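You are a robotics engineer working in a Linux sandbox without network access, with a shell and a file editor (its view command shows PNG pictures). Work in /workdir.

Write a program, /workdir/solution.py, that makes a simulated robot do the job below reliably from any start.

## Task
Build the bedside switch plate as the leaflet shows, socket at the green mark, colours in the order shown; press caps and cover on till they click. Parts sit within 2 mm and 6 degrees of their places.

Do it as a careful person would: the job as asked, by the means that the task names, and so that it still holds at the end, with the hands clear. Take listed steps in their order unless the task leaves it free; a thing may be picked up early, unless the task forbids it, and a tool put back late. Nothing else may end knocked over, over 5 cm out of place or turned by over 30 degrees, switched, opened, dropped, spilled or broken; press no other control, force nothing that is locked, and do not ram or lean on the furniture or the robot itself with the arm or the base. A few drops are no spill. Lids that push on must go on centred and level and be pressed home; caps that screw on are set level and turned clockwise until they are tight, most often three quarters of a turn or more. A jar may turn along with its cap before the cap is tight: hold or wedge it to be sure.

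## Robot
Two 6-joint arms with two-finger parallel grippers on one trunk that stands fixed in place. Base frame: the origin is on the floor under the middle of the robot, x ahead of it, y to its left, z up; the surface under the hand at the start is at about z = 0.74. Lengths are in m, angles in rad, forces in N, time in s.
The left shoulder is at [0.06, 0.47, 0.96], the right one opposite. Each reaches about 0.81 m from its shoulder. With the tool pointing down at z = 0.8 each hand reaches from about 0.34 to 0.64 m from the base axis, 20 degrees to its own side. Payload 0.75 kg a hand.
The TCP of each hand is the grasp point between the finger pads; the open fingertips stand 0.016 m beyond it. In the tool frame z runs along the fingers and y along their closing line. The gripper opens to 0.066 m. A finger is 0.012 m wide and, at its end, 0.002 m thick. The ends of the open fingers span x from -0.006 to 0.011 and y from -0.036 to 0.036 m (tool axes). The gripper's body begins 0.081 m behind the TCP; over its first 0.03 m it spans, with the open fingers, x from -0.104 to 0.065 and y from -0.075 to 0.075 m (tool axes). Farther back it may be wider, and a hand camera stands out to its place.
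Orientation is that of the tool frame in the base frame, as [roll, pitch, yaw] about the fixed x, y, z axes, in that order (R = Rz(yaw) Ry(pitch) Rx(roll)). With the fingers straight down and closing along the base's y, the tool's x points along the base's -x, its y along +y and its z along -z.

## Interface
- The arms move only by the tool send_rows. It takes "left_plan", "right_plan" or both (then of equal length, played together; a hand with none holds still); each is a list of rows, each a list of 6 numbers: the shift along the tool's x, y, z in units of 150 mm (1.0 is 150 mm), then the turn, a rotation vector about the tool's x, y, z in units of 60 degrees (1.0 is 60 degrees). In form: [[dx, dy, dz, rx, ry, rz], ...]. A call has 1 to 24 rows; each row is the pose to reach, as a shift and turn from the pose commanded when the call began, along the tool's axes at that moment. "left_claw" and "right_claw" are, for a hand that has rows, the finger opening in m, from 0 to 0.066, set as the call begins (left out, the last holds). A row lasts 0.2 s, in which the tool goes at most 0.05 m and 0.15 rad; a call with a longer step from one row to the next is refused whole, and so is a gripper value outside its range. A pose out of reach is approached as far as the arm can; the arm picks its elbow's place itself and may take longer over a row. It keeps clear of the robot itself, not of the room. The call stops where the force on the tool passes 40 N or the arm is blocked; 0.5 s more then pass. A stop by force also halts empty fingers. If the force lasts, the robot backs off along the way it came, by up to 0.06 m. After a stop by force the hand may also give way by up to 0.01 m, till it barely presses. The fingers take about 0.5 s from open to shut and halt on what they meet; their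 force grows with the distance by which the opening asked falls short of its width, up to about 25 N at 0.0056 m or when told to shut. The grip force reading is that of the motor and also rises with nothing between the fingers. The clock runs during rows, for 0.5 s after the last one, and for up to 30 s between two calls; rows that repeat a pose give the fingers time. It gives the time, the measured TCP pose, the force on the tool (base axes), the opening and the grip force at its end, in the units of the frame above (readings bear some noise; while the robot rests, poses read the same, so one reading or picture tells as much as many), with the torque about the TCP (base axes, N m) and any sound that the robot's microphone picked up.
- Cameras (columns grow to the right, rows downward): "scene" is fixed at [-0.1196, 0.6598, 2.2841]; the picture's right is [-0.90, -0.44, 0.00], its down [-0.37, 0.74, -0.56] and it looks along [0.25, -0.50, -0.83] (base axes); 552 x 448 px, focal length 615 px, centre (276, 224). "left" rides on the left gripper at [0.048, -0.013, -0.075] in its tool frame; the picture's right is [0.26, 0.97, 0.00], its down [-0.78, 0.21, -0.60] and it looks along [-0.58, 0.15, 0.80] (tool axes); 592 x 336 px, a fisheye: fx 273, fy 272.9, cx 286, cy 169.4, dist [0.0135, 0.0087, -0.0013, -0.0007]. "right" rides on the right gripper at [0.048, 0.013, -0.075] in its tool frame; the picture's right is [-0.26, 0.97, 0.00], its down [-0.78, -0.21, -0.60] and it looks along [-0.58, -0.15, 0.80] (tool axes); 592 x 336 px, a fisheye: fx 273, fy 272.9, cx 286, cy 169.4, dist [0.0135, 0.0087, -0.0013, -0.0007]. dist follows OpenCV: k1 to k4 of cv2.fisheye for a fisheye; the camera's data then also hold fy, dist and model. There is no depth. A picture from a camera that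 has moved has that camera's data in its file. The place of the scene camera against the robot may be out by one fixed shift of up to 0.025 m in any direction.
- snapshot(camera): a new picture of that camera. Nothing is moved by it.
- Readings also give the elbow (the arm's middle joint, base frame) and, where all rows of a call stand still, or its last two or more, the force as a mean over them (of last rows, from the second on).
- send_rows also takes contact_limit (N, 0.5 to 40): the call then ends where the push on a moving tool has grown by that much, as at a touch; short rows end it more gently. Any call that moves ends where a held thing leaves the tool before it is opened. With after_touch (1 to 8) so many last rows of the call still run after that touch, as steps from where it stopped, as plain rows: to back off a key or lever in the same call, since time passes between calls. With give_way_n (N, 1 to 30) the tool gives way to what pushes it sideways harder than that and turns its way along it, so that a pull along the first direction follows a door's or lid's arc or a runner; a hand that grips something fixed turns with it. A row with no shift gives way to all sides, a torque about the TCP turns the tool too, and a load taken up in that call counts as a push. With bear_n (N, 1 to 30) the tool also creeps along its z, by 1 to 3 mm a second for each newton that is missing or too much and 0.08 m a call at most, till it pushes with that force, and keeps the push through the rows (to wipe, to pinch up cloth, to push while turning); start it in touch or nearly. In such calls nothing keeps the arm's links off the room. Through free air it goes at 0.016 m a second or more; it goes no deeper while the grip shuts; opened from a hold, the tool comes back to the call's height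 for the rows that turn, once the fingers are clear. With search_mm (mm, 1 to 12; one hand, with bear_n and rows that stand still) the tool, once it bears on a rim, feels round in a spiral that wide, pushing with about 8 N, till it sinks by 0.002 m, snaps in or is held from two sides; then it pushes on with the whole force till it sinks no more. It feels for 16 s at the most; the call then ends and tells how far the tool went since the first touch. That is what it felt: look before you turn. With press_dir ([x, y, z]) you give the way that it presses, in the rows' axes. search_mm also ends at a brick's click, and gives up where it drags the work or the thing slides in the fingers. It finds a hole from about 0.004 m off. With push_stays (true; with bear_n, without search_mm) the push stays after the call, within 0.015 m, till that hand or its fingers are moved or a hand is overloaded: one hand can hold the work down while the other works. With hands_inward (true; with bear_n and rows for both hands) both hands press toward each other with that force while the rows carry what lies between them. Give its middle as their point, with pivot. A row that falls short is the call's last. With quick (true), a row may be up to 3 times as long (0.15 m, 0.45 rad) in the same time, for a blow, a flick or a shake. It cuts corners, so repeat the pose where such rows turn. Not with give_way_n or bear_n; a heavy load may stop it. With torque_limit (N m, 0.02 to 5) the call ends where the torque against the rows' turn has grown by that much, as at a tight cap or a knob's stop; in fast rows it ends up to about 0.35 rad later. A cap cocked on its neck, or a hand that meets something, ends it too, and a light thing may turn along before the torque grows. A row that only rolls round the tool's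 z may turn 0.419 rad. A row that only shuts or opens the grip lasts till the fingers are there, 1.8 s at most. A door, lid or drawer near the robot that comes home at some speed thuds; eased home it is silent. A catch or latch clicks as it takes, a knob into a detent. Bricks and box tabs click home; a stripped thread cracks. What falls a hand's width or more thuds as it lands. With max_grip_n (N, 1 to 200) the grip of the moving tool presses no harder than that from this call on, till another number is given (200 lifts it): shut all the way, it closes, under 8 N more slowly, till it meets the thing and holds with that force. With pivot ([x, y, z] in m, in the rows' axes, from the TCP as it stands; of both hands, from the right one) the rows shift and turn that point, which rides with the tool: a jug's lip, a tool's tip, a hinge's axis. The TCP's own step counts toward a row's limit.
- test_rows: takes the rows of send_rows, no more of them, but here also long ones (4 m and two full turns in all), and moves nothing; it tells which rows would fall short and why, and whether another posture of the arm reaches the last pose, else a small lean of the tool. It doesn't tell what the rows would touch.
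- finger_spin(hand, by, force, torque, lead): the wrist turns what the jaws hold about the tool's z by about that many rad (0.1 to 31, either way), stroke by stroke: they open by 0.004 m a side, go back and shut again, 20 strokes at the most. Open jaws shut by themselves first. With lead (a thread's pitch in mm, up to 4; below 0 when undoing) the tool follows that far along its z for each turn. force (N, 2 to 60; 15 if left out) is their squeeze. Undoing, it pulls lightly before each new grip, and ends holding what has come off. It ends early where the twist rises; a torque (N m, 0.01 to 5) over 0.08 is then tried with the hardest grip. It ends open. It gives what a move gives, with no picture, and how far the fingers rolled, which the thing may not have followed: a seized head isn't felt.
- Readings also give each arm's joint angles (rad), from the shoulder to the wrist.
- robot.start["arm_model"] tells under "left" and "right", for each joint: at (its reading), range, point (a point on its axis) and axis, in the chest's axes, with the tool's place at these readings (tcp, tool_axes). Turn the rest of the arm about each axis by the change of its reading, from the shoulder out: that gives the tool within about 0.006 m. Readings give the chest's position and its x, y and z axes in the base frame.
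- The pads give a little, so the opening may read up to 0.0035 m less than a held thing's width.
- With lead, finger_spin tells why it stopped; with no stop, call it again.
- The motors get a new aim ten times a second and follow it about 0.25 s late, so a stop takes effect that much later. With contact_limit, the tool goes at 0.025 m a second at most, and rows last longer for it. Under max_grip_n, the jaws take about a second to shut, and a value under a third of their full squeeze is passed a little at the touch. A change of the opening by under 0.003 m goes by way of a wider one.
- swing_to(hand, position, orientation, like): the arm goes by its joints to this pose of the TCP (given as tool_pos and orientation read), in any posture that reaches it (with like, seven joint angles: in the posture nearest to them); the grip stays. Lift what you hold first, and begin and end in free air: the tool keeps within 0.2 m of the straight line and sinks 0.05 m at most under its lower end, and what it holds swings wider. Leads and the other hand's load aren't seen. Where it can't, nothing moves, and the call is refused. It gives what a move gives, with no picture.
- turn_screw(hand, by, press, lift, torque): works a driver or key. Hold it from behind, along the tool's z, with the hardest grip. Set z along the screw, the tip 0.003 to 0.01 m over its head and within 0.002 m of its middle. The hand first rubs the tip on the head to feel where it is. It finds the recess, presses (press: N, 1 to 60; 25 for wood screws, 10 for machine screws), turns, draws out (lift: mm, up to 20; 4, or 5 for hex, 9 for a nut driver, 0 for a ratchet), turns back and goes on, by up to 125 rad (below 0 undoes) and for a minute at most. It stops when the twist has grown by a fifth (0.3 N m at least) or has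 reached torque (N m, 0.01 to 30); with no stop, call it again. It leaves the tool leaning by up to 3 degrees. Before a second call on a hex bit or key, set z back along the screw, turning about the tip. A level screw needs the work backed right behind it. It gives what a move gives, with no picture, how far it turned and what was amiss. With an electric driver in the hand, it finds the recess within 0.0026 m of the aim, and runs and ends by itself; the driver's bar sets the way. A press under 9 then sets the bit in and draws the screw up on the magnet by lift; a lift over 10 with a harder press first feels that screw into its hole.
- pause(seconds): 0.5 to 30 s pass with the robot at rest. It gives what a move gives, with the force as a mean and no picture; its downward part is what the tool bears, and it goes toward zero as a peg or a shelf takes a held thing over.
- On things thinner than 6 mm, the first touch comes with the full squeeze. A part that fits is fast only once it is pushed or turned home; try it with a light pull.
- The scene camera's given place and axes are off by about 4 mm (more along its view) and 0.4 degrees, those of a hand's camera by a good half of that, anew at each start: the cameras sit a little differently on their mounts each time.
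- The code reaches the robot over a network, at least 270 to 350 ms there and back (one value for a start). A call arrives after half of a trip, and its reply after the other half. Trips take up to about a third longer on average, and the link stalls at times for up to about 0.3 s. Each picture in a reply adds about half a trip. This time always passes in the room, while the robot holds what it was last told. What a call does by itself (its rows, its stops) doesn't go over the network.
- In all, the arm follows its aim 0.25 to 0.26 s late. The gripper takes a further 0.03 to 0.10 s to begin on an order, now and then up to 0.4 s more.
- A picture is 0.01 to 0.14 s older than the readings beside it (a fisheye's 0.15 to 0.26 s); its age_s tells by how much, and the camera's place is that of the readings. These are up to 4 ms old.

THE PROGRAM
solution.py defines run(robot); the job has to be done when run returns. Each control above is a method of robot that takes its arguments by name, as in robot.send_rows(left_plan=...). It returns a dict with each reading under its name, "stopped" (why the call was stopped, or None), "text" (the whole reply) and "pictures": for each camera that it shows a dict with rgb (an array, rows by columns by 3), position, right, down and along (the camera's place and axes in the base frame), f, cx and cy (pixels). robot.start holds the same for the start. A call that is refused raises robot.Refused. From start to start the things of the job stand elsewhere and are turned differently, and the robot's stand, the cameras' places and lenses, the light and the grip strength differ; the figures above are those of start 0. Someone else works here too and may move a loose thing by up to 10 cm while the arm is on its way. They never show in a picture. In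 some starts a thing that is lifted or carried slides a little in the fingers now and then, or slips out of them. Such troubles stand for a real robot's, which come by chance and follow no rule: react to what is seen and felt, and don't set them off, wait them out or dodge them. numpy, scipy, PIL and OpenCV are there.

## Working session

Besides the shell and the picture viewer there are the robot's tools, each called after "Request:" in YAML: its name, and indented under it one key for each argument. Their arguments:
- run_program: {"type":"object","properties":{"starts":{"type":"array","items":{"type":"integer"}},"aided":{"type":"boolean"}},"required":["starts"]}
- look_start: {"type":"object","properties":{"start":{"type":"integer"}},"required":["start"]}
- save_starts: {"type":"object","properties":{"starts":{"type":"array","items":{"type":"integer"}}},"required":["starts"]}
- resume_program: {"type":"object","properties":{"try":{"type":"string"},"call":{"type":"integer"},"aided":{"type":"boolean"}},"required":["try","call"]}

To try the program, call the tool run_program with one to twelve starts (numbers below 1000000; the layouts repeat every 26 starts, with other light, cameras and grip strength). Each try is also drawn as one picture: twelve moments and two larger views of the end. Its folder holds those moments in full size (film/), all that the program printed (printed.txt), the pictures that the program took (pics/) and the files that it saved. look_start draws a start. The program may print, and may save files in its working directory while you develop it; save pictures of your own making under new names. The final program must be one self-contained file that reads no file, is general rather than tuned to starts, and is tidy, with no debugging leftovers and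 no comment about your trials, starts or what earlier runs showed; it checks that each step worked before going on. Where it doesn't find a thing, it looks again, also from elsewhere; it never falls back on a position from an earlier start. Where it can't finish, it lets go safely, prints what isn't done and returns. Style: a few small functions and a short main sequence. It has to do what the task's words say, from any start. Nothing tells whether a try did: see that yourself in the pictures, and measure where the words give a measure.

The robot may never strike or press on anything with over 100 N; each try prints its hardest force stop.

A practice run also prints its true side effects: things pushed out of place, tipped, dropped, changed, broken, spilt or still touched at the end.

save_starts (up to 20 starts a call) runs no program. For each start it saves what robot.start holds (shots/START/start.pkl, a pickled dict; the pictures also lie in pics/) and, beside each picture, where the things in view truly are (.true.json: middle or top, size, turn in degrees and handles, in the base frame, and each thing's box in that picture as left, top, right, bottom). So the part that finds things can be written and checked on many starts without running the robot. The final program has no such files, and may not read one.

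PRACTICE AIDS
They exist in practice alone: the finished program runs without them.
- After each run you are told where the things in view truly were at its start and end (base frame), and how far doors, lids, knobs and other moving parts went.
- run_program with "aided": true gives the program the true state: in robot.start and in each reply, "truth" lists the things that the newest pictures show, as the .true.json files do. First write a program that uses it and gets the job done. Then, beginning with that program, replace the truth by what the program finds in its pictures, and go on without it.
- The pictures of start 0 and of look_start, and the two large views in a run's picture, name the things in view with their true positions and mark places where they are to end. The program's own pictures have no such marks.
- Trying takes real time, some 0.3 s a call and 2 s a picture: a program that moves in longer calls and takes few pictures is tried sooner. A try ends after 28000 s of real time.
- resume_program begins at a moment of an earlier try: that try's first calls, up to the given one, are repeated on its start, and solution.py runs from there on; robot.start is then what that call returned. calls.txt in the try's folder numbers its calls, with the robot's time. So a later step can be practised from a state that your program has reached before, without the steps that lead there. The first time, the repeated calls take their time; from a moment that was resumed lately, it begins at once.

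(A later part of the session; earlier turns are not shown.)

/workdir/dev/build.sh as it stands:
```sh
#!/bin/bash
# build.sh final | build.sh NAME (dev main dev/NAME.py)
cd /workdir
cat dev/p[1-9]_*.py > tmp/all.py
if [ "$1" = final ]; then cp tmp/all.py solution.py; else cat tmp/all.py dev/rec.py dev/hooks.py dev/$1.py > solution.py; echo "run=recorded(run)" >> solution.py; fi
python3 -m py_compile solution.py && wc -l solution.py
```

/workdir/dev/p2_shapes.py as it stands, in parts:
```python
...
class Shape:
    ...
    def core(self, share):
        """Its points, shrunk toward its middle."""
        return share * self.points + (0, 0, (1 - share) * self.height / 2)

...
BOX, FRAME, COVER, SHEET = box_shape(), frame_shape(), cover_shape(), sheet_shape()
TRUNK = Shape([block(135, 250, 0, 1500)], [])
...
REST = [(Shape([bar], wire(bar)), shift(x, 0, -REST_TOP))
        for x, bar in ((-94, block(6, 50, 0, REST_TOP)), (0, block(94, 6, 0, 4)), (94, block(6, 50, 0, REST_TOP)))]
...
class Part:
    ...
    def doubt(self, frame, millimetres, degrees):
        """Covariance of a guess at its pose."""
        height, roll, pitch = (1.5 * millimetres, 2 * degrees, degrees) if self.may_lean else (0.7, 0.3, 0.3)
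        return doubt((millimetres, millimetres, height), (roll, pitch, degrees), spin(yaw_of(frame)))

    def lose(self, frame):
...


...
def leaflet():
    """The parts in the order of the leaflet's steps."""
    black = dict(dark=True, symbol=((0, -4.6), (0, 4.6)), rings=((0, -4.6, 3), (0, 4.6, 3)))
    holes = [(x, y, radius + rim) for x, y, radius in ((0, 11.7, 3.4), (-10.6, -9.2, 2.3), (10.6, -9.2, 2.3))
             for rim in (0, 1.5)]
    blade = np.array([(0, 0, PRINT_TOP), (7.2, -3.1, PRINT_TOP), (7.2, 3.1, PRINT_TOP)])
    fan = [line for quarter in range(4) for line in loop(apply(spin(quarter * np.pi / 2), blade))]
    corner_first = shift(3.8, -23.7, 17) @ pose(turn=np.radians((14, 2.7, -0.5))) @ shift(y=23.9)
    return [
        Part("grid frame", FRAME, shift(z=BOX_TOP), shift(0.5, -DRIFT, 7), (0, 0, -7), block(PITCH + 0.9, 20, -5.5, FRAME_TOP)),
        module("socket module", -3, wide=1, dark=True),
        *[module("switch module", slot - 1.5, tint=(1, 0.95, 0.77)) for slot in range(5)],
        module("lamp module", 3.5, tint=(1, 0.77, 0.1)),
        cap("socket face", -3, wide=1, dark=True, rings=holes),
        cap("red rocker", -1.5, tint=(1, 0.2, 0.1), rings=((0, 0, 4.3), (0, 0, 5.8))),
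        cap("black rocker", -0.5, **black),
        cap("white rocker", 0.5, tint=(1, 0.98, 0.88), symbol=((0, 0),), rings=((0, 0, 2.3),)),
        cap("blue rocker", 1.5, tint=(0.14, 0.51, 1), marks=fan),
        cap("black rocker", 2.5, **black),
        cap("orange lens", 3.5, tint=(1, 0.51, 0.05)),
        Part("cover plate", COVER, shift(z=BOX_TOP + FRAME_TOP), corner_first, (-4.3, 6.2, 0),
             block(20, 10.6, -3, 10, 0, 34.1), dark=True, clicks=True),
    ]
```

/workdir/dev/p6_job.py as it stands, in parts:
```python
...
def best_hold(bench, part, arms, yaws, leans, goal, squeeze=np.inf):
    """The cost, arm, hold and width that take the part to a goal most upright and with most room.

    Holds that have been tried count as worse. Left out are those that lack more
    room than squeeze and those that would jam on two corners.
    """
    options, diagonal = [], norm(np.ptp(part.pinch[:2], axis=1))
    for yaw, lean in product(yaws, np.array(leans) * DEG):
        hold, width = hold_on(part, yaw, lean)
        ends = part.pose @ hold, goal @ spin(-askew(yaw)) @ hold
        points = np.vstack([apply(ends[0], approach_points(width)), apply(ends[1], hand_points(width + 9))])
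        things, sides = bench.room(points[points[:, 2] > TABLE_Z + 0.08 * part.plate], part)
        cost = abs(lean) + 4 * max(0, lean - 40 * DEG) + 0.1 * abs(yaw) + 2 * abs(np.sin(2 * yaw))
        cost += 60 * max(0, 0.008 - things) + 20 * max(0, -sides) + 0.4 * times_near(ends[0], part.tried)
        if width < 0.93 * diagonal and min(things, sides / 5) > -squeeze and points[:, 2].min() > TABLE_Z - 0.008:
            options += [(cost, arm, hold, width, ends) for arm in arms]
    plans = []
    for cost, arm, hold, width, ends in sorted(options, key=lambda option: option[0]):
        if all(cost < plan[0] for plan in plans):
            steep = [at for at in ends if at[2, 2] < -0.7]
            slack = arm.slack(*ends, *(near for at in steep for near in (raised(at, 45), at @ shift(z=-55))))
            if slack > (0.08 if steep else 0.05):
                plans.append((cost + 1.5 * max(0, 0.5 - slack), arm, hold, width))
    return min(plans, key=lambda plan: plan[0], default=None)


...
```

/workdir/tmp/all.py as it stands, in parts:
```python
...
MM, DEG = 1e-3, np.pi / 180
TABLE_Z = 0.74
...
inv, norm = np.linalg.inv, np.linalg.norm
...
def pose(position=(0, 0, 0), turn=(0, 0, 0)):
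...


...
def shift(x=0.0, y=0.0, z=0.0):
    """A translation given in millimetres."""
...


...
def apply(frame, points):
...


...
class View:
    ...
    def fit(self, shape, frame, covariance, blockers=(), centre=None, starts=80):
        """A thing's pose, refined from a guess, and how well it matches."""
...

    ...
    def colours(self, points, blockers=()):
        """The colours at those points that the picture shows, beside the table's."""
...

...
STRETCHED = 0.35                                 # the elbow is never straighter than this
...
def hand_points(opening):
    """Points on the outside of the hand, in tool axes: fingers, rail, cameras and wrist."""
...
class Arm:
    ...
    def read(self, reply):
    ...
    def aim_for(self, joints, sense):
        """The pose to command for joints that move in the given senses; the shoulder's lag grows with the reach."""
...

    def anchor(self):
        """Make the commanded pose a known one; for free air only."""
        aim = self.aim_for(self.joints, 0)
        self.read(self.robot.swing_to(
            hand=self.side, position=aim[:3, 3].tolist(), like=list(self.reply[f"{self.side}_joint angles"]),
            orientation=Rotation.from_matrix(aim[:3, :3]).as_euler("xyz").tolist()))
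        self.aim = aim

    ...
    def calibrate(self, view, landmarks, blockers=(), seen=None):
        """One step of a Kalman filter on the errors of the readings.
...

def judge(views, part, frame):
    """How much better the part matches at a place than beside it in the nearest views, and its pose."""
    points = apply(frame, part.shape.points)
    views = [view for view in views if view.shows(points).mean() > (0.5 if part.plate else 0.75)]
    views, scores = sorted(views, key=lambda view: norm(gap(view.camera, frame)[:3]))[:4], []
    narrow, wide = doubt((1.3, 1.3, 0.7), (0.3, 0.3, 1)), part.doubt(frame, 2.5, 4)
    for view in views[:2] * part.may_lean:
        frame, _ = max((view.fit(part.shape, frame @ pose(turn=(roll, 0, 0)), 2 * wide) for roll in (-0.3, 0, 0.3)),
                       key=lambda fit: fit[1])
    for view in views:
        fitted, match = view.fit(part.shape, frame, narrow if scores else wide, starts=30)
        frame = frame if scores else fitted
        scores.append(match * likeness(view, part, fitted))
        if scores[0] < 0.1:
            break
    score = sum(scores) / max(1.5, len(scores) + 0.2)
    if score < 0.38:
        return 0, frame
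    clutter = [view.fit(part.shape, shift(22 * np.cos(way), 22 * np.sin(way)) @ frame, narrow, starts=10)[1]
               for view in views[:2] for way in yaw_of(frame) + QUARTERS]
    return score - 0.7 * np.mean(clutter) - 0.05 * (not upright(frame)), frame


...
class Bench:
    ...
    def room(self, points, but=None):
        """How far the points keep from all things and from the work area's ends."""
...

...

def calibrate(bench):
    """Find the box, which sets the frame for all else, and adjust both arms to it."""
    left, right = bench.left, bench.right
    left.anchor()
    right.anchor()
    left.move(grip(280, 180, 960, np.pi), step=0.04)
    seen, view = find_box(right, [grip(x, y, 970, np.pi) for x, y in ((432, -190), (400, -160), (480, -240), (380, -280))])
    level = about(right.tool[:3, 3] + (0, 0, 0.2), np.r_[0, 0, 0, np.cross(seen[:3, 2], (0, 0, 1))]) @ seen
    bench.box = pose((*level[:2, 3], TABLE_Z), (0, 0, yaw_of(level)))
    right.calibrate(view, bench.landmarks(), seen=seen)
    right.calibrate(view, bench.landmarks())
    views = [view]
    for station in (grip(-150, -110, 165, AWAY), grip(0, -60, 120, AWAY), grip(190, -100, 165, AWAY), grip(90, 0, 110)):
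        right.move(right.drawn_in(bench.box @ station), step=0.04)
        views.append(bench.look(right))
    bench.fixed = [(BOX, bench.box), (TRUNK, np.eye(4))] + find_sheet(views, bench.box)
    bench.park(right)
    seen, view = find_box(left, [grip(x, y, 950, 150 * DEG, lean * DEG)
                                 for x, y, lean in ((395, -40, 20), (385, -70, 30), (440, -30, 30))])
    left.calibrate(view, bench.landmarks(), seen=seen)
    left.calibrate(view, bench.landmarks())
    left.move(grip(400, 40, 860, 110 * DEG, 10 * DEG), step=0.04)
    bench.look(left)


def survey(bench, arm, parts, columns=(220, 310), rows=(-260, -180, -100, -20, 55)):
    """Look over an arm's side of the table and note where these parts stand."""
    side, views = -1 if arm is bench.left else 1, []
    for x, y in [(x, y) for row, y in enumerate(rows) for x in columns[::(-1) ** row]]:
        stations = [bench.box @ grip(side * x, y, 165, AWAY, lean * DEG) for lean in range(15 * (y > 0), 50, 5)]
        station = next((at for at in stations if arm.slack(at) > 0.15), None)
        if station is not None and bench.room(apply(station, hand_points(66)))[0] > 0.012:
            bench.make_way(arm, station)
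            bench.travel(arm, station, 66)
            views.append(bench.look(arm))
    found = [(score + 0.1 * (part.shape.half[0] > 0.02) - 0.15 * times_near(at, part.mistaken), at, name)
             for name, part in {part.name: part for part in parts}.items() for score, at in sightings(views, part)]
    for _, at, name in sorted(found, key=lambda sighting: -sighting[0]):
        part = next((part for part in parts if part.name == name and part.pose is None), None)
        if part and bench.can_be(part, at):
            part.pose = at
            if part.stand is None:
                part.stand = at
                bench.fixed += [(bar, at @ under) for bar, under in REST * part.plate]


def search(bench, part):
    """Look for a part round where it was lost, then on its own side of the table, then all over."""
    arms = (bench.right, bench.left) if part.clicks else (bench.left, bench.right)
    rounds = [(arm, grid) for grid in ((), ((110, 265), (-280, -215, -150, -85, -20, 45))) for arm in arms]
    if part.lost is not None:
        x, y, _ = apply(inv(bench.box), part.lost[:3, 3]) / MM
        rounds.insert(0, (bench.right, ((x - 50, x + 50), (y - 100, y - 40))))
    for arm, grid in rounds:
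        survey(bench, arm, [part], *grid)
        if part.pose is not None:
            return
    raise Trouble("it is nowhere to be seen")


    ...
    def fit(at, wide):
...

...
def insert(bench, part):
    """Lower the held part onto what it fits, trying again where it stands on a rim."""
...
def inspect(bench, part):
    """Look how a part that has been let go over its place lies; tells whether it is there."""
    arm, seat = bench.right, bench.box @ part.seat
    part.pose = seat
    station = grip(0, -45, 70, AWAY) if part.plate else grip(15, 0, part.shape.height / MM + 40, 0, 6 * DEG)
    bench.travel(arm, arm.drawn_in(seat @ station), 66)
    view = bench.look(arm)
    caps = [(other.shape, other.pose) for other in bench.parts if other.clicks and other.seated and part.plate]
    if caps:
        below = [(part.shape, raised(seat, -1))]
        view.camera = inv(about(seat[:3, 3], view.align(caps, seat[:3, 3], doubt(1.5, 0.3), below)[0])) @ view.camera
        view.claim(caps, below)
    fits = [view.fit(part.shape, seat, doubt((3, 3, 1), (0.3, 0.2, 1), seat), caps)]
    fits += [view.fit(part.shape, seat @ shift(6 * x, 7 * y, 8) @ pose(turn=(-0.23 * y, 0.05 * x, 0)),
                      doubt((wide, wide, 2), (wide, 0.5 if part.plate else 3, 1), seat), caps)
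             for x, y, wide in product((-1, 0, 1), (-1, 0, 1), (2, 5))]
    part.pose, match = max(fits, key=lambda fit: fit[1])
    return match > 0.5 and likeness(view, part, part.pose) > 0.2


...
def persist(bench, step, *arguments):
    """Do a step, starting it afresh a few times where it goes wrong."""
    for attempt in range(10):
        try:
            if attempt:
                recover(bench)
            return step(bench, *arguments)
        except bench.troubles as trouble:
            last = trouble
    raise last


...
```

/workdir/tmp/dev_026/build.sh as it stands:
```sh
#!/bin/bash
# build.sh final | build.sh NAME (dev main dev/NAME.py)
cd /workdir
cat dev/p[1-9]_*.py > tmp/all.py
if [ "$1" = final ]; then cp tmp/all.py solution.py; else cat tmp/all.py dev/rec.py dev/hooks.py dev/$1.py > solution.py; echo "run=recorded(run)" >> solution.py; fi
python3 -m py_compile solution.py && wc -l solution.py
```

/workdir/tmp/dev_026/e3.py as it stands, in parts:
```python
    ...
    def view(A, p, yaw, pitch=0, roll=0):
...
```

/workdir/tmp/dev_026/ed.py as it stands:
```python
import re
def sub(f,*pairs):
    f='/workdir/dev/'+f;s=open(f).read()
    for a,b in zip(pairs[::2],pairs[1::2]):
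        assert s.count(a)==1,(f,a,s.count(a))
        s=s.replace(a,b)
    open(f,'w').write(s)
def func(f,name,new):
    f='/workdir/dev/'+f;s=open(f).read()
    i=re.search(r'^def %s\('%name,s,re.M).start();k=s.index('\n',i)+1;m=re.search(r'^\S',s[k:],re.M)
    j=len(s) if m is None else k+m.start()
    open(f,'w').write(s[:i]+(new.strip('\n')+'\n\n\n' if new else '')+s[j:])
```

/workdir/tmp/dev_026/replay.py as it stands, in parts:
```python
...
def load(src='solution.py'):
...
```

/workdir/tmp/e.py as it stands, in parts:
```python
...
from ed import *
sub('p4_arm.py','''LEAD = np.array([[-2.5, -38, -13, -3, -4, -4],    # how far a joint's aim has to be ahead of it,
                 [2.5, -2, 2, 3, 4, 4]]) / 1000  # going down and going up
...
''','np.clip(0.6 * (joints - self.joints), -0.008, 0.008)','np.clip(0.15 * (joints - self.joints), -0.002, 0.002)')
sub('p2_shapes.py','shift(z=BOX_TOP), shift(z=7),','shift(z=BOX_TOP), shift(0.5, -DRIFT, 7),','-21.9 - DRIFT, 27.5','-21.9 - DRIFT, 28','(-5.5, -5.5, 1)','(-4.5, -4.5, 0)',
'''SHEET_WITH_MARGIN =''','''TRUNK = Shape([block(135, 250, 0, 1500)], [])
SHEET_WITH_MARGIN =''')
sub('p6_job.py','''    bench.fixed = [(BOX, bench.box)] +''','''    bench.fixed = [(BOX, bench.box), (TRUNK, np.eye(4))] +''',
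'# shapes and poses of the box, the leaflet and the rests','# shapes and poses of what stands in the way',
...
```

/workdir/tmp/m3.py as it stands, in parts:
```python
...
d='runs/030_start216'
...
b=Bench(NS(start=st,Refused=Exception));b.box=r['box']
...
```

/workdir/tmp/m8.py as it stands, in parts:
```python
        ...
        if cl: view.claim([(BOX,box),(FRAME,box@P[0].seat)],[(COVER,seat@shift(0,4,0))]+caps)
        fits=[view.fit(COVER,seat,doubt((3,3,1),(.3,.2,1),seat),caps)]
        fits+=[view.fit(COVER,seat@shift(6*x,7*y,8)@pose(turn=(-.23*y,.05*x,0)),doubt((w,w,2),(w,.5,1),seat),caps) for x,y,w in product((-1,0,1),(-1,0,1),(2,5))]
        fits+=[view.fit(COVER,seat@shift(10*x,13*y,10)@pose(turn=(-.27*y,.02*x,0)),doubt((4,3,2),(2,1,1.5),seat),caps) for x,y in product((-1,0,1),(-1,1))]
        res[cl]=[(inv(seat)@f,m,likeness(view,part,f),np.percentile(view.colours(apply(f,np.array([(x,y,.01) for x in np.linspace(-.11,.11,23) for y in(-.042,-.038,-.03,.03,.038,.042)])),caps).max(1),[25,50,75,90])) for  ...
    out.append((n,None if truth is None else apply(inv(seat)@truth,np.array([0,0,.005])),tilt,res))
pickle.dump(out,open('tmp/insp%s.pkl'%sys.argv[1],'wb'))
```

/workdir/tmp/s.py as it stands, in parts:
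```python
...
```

```bash
cd /workdir && python3 - <<'E'
import sys,re;sys.path.insert(0,'dev')
from ed import *
sub('p2_shapes.py','shift(3.8, -23.7, 17) @ pose(turn=np.radians((14, 2.7, -0.5)))','shift(4.2, -25.5, 16) @ pose(turn=np.radians((15, 2.7, -0.5)))','(-4.3, 6.2, 0)','(-4.5, 7.5, 0)')
sub('p6_job.py','''seat @ shift(6 * x, 7 * y, 8) @ pose(turn=(-0.23 * y, 0.05 * x, 0)),
''','''seat @ pose(np.array([(4 + wide) * x, (3 + 2 * wide) * y, 8.5]) * MM, (-0.24 * y, 0.05 * x, 0)),
''','(-1, 0, 1), (2, 5))]','(-1, 0, 1), (2, 3.5, 5))]',
'''    part.pose, match = max(fits, key=lambda fit: fit[1])
    return match > 0.5''','''    part.pose, match = max(fits, key=lambda fit: fit[1] - 0.3 * part.dark * gleam(view, part.shape, fit[0], caps))
    return match > 0.5''',
'''        rounds.insert(0, (bench.right, ((x - 50, x + 50), (y - 100, y - 40))))''','''        rounds.insert(0, (bench.right, (min(x, 280) + np.array([-50, 50]), (y - 100, y - 40))))''',
'bench.room(apply(station, hand_points(66)))[0] > 0.012','min(bench.room(apply(station, hand_points(66)))) > 0.012',
'''            if attempt:
''','''            if attempt and bench.busy:
''','''        calibrate(bench)
''','''        persist(bench, calibrate)
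''')
sub('p5_find.py','''def judge(''','''def gleam(view, shape, frame, blockers):
    """How bright the brighter spots of a thing at this pose are, beside the table."""
    shades = view.colours(apply(frame, shape.core(0.9)), blockers).max(1)
    return np.percentile(shades, 90) if len(shades) else 1


def judge(''')
sub('p4_arm.py','''        """Make the commanded pose a known one; for free air only."""
        aim = self.aim_for(self.joints, 0)
''','''        """Make the commanded pose a known one, with the elbow bent upward; for free air only."""
        joints = self.joints + max(0, STRETCHED + 0.1 - self.joints[2]) * np.array([0, -0.5, 1, 0, -0.5, 0])
        aim = self.aim_for(joints, 0)
''','like=list(self.reply[f"{self.side}_joint angles"]),','like=np.insert(joints, 2, 0).tolist(),')
s=open('tmp/m8.py').read();s=s[:s.index('    res={}')]+'''
    fits=[view.fit(COVER,seat,doubt((3,3,1),(.3,.2,1),seat),caps)]
    fits+=[view.fit(COVER,seat @ pose(np.array([(4 + w) * x, (3 + 2 * w) * y, 8.5]) * MM, (-0.24 * y, 0.05 * x, 0)),doubt((w,w,2),(w,.5,1),seat),caps) for x,y,w in product((-1,0,1),(-1,0,1),(2,3.5,5))]
    f,m=max(fits,key=lambda f:f[1]-.3*gleam(view,COVER,f[0],caps))
    c=lambda f:apply(inv(seat)@f,np.array([0,0,.005]))*1e3-(0,0,5)
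    if truth is not None and abs(c(truth)[1])<30 and np.abs(c(f)-c(truth)).max()>3.5: print(n,c(truth).round(),c(f).round(),'%.2f %.2f'%(m,gleam(view,COVER,f,caps)))
'''
open('tmp/m10.py','w').write(s)
E
dev/build.sh m3; export SRC=tmp/all.py OMP_NUM_THREADS=1; echo 0 1 | timeout 570 xargs -P2 -n1 python3 tmp/m10.py
```

```text
1473 solution.py
94
035:245:514 [-2.  2.  0.] [3. 1. 2.] 0.84 0.27
035:246:555 [-11.  14.  10.] [-7. 17.  5.] 0.67 0.29
94
029:210:543 [ 0. -0.  1.] [ 4. -0.  1.] 0.85 0.22
035:245:500 [-2.  1.  1.] [2. 0. 2.] 0.87 0.23
```

```bash
cd /workdir && python3 - <<'E'
import sys,re,pickle,numpy as np;sys.path.insert(0,'dev')
from ed import *
D=pickle.load(open('runs/035_start238/data.pkl','rb'));B=[d for d in D if d.get('box') is not None][-1]['box'];print((np.linalg.inv(B)@(.378,-.585,.924,1)).round(3))
sub('p6_job.py','''        if width < 0.93 * diagonal and min(things, sides / 5) > -squeeze and points[:, 2].min() > TABLE_Z - 0.008:
''','''        barred = sides < -0.035 or points[:, 2].min() < TABLE_Z - 0.008
        if width < 0.93 * diagonal and min(things, sides / 5) > -squeeze and not barred:
''')
E
cat > tmp/body.py <<'E'
def body(b):
    b.fixed+=[(TRUNK,np.eye(4))]+[(bar,p.stand@u) for p in (b.parts[0],b.parts[-1]) for bar,u in REST]
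    p=next(p for p in b.parts if not p.seated);p.lose(p.pose)
    for p in b.parts:
        if not p.seated: persist(b,fit_part,p)
E
python3 dev/mkres.py 035_start238 423 tmp/body.py
```

```text
[ 0.392 -0.134  0.184  1.   ]
1495 solution.py
```

Request:
resume_program:
  try: "035_start238"
  call: 423
  aided: true

```text
start 238: the program ran to its end; ended at 1046 s after 112 calls; force stops 0; side effects: none; picture: runs/036_start238/film.png
truly, at the start (base frame, m): grid frame middle [0.286, -0.027, 0.754], turned -92.0 degrees; wide socket module middle [0.518, 0.069, 0.757], turned -88.0 degrees; pilot lamp module middle [0.511, -0.002, 0.757], turned -89.0 degrees; switch module middle [0.432, 0.012, 0.757], turned -70.0 degrees; switch module middle [0.387, 0.068, 0.757], turned -96.0 degrees; switch module middle [0.45, 0.107, 0.757], turned -95.0 degrees; switch module middle [0.385, 0.165, 0.757], turned -54.0 degrees; switch module middle [0.625, 0.033, 0.757], turned -64.0 degrees; socket face middle [0.528, -0.485, 0.746], turned -90.0 degrees; orange lens middle [0.435, -0.437, 0.746], turned -63.0 degrees; red rocker middle [0.432, -0.489, 0.746], turned -90.0 degrees; black rocker middle [0.495, -0.376, 0.746], turned -111.0 degrees; white rocker middle [0.3, -0.489, 0.746], turned -88.0 degrees; blue rocker middle [0.446, -0.552, 0.746], turned -104.0 degrees; black rocker middle [0.433, -0.354, 0.746], turned -94.0 degrees; cover plate middle [0.318, -0.312, 0.757], turned -97.0 degrees
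truly, at the end (base frame, m): grid frame middle [0.486, -0.19, 0.794], turned -90.0 degrees; wide socket module middle [0.486, -0.123, 0.79], turned -90.0 degrees; pilot lamp module middle [0.486, -0.268, 0.79], turned -90.0 degrees; switch module middle [0.486, -0.223, 0.79], turned -90.0 degrees; switch module middle [0.486, -0.246, 0.79], turned -90.0 degrees; switch module middle [0.486, -0.201, 0.79], turned -90.0 degrees; switch module middle [0.486, -0.179, 0.79], turned -90.0 degrees; switch module middle [0.486, -0.157, 0.79], turned -90.0 degrees; socket face middle [0.486, -0.123, 0.805], turned -90.0 degrees; orange lens middle [0.486, -0.268, 0.805], turned -90.0 degrees; red rocker middle [0.486, -0.157, 0.805], turned -90.0 degrees; black rocker middle [0.486, -0.179, 0.805], turned -90.0 degrees; white rocker middle [0.486, -0.201, 0.805], turned -90.0 degrees; blue rocker middle [0.486, -0.223, 0.805], turned -90.0 degrees; black rocker middle [0.486, -0.246, 0.805], turned -90.0 degrees; cover plate middle [0.485, -0.19, 0.802], turned -90.0 degrees
```

```bash
cd /workdir; python3 tmp/s.py runs/036_* | cut -c1-250; grep -E 'PLAN|SIGHT' runs/036_*/dev.txt | cut -c1-200 | head
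```

```text
== runs/036_start238
 SURVEY(4)
10 blueR r40 l90 l82 t84 t85
24 blueR r0 l88[2,4,1,0,0,-2] l84 t79 t88 t87 t86 <snap> {p9:1:0}
46 blackR r0 l69 l66 t61 t84 t77 t72 <snap> {p9:1:0}
67 orangL r0 l88 l87 t92 t93 t96 t97 <snap> {p9:1:0}
88 coverP r0 l82 l80 t80 t84 t78 t78 c83 <snap> {p9:1:0}
  10 SIGHT blue rocker 55[459 -613 -74] 36[457 -608 -70]
  10 PLAN blue rocker right lean40 s-4 yaw180 [453 -520] room 43 13 slack 1.07 1.56
```

```bash
cd /workdir && dev/build.sh m3
```

```text
1474 solution.py
```

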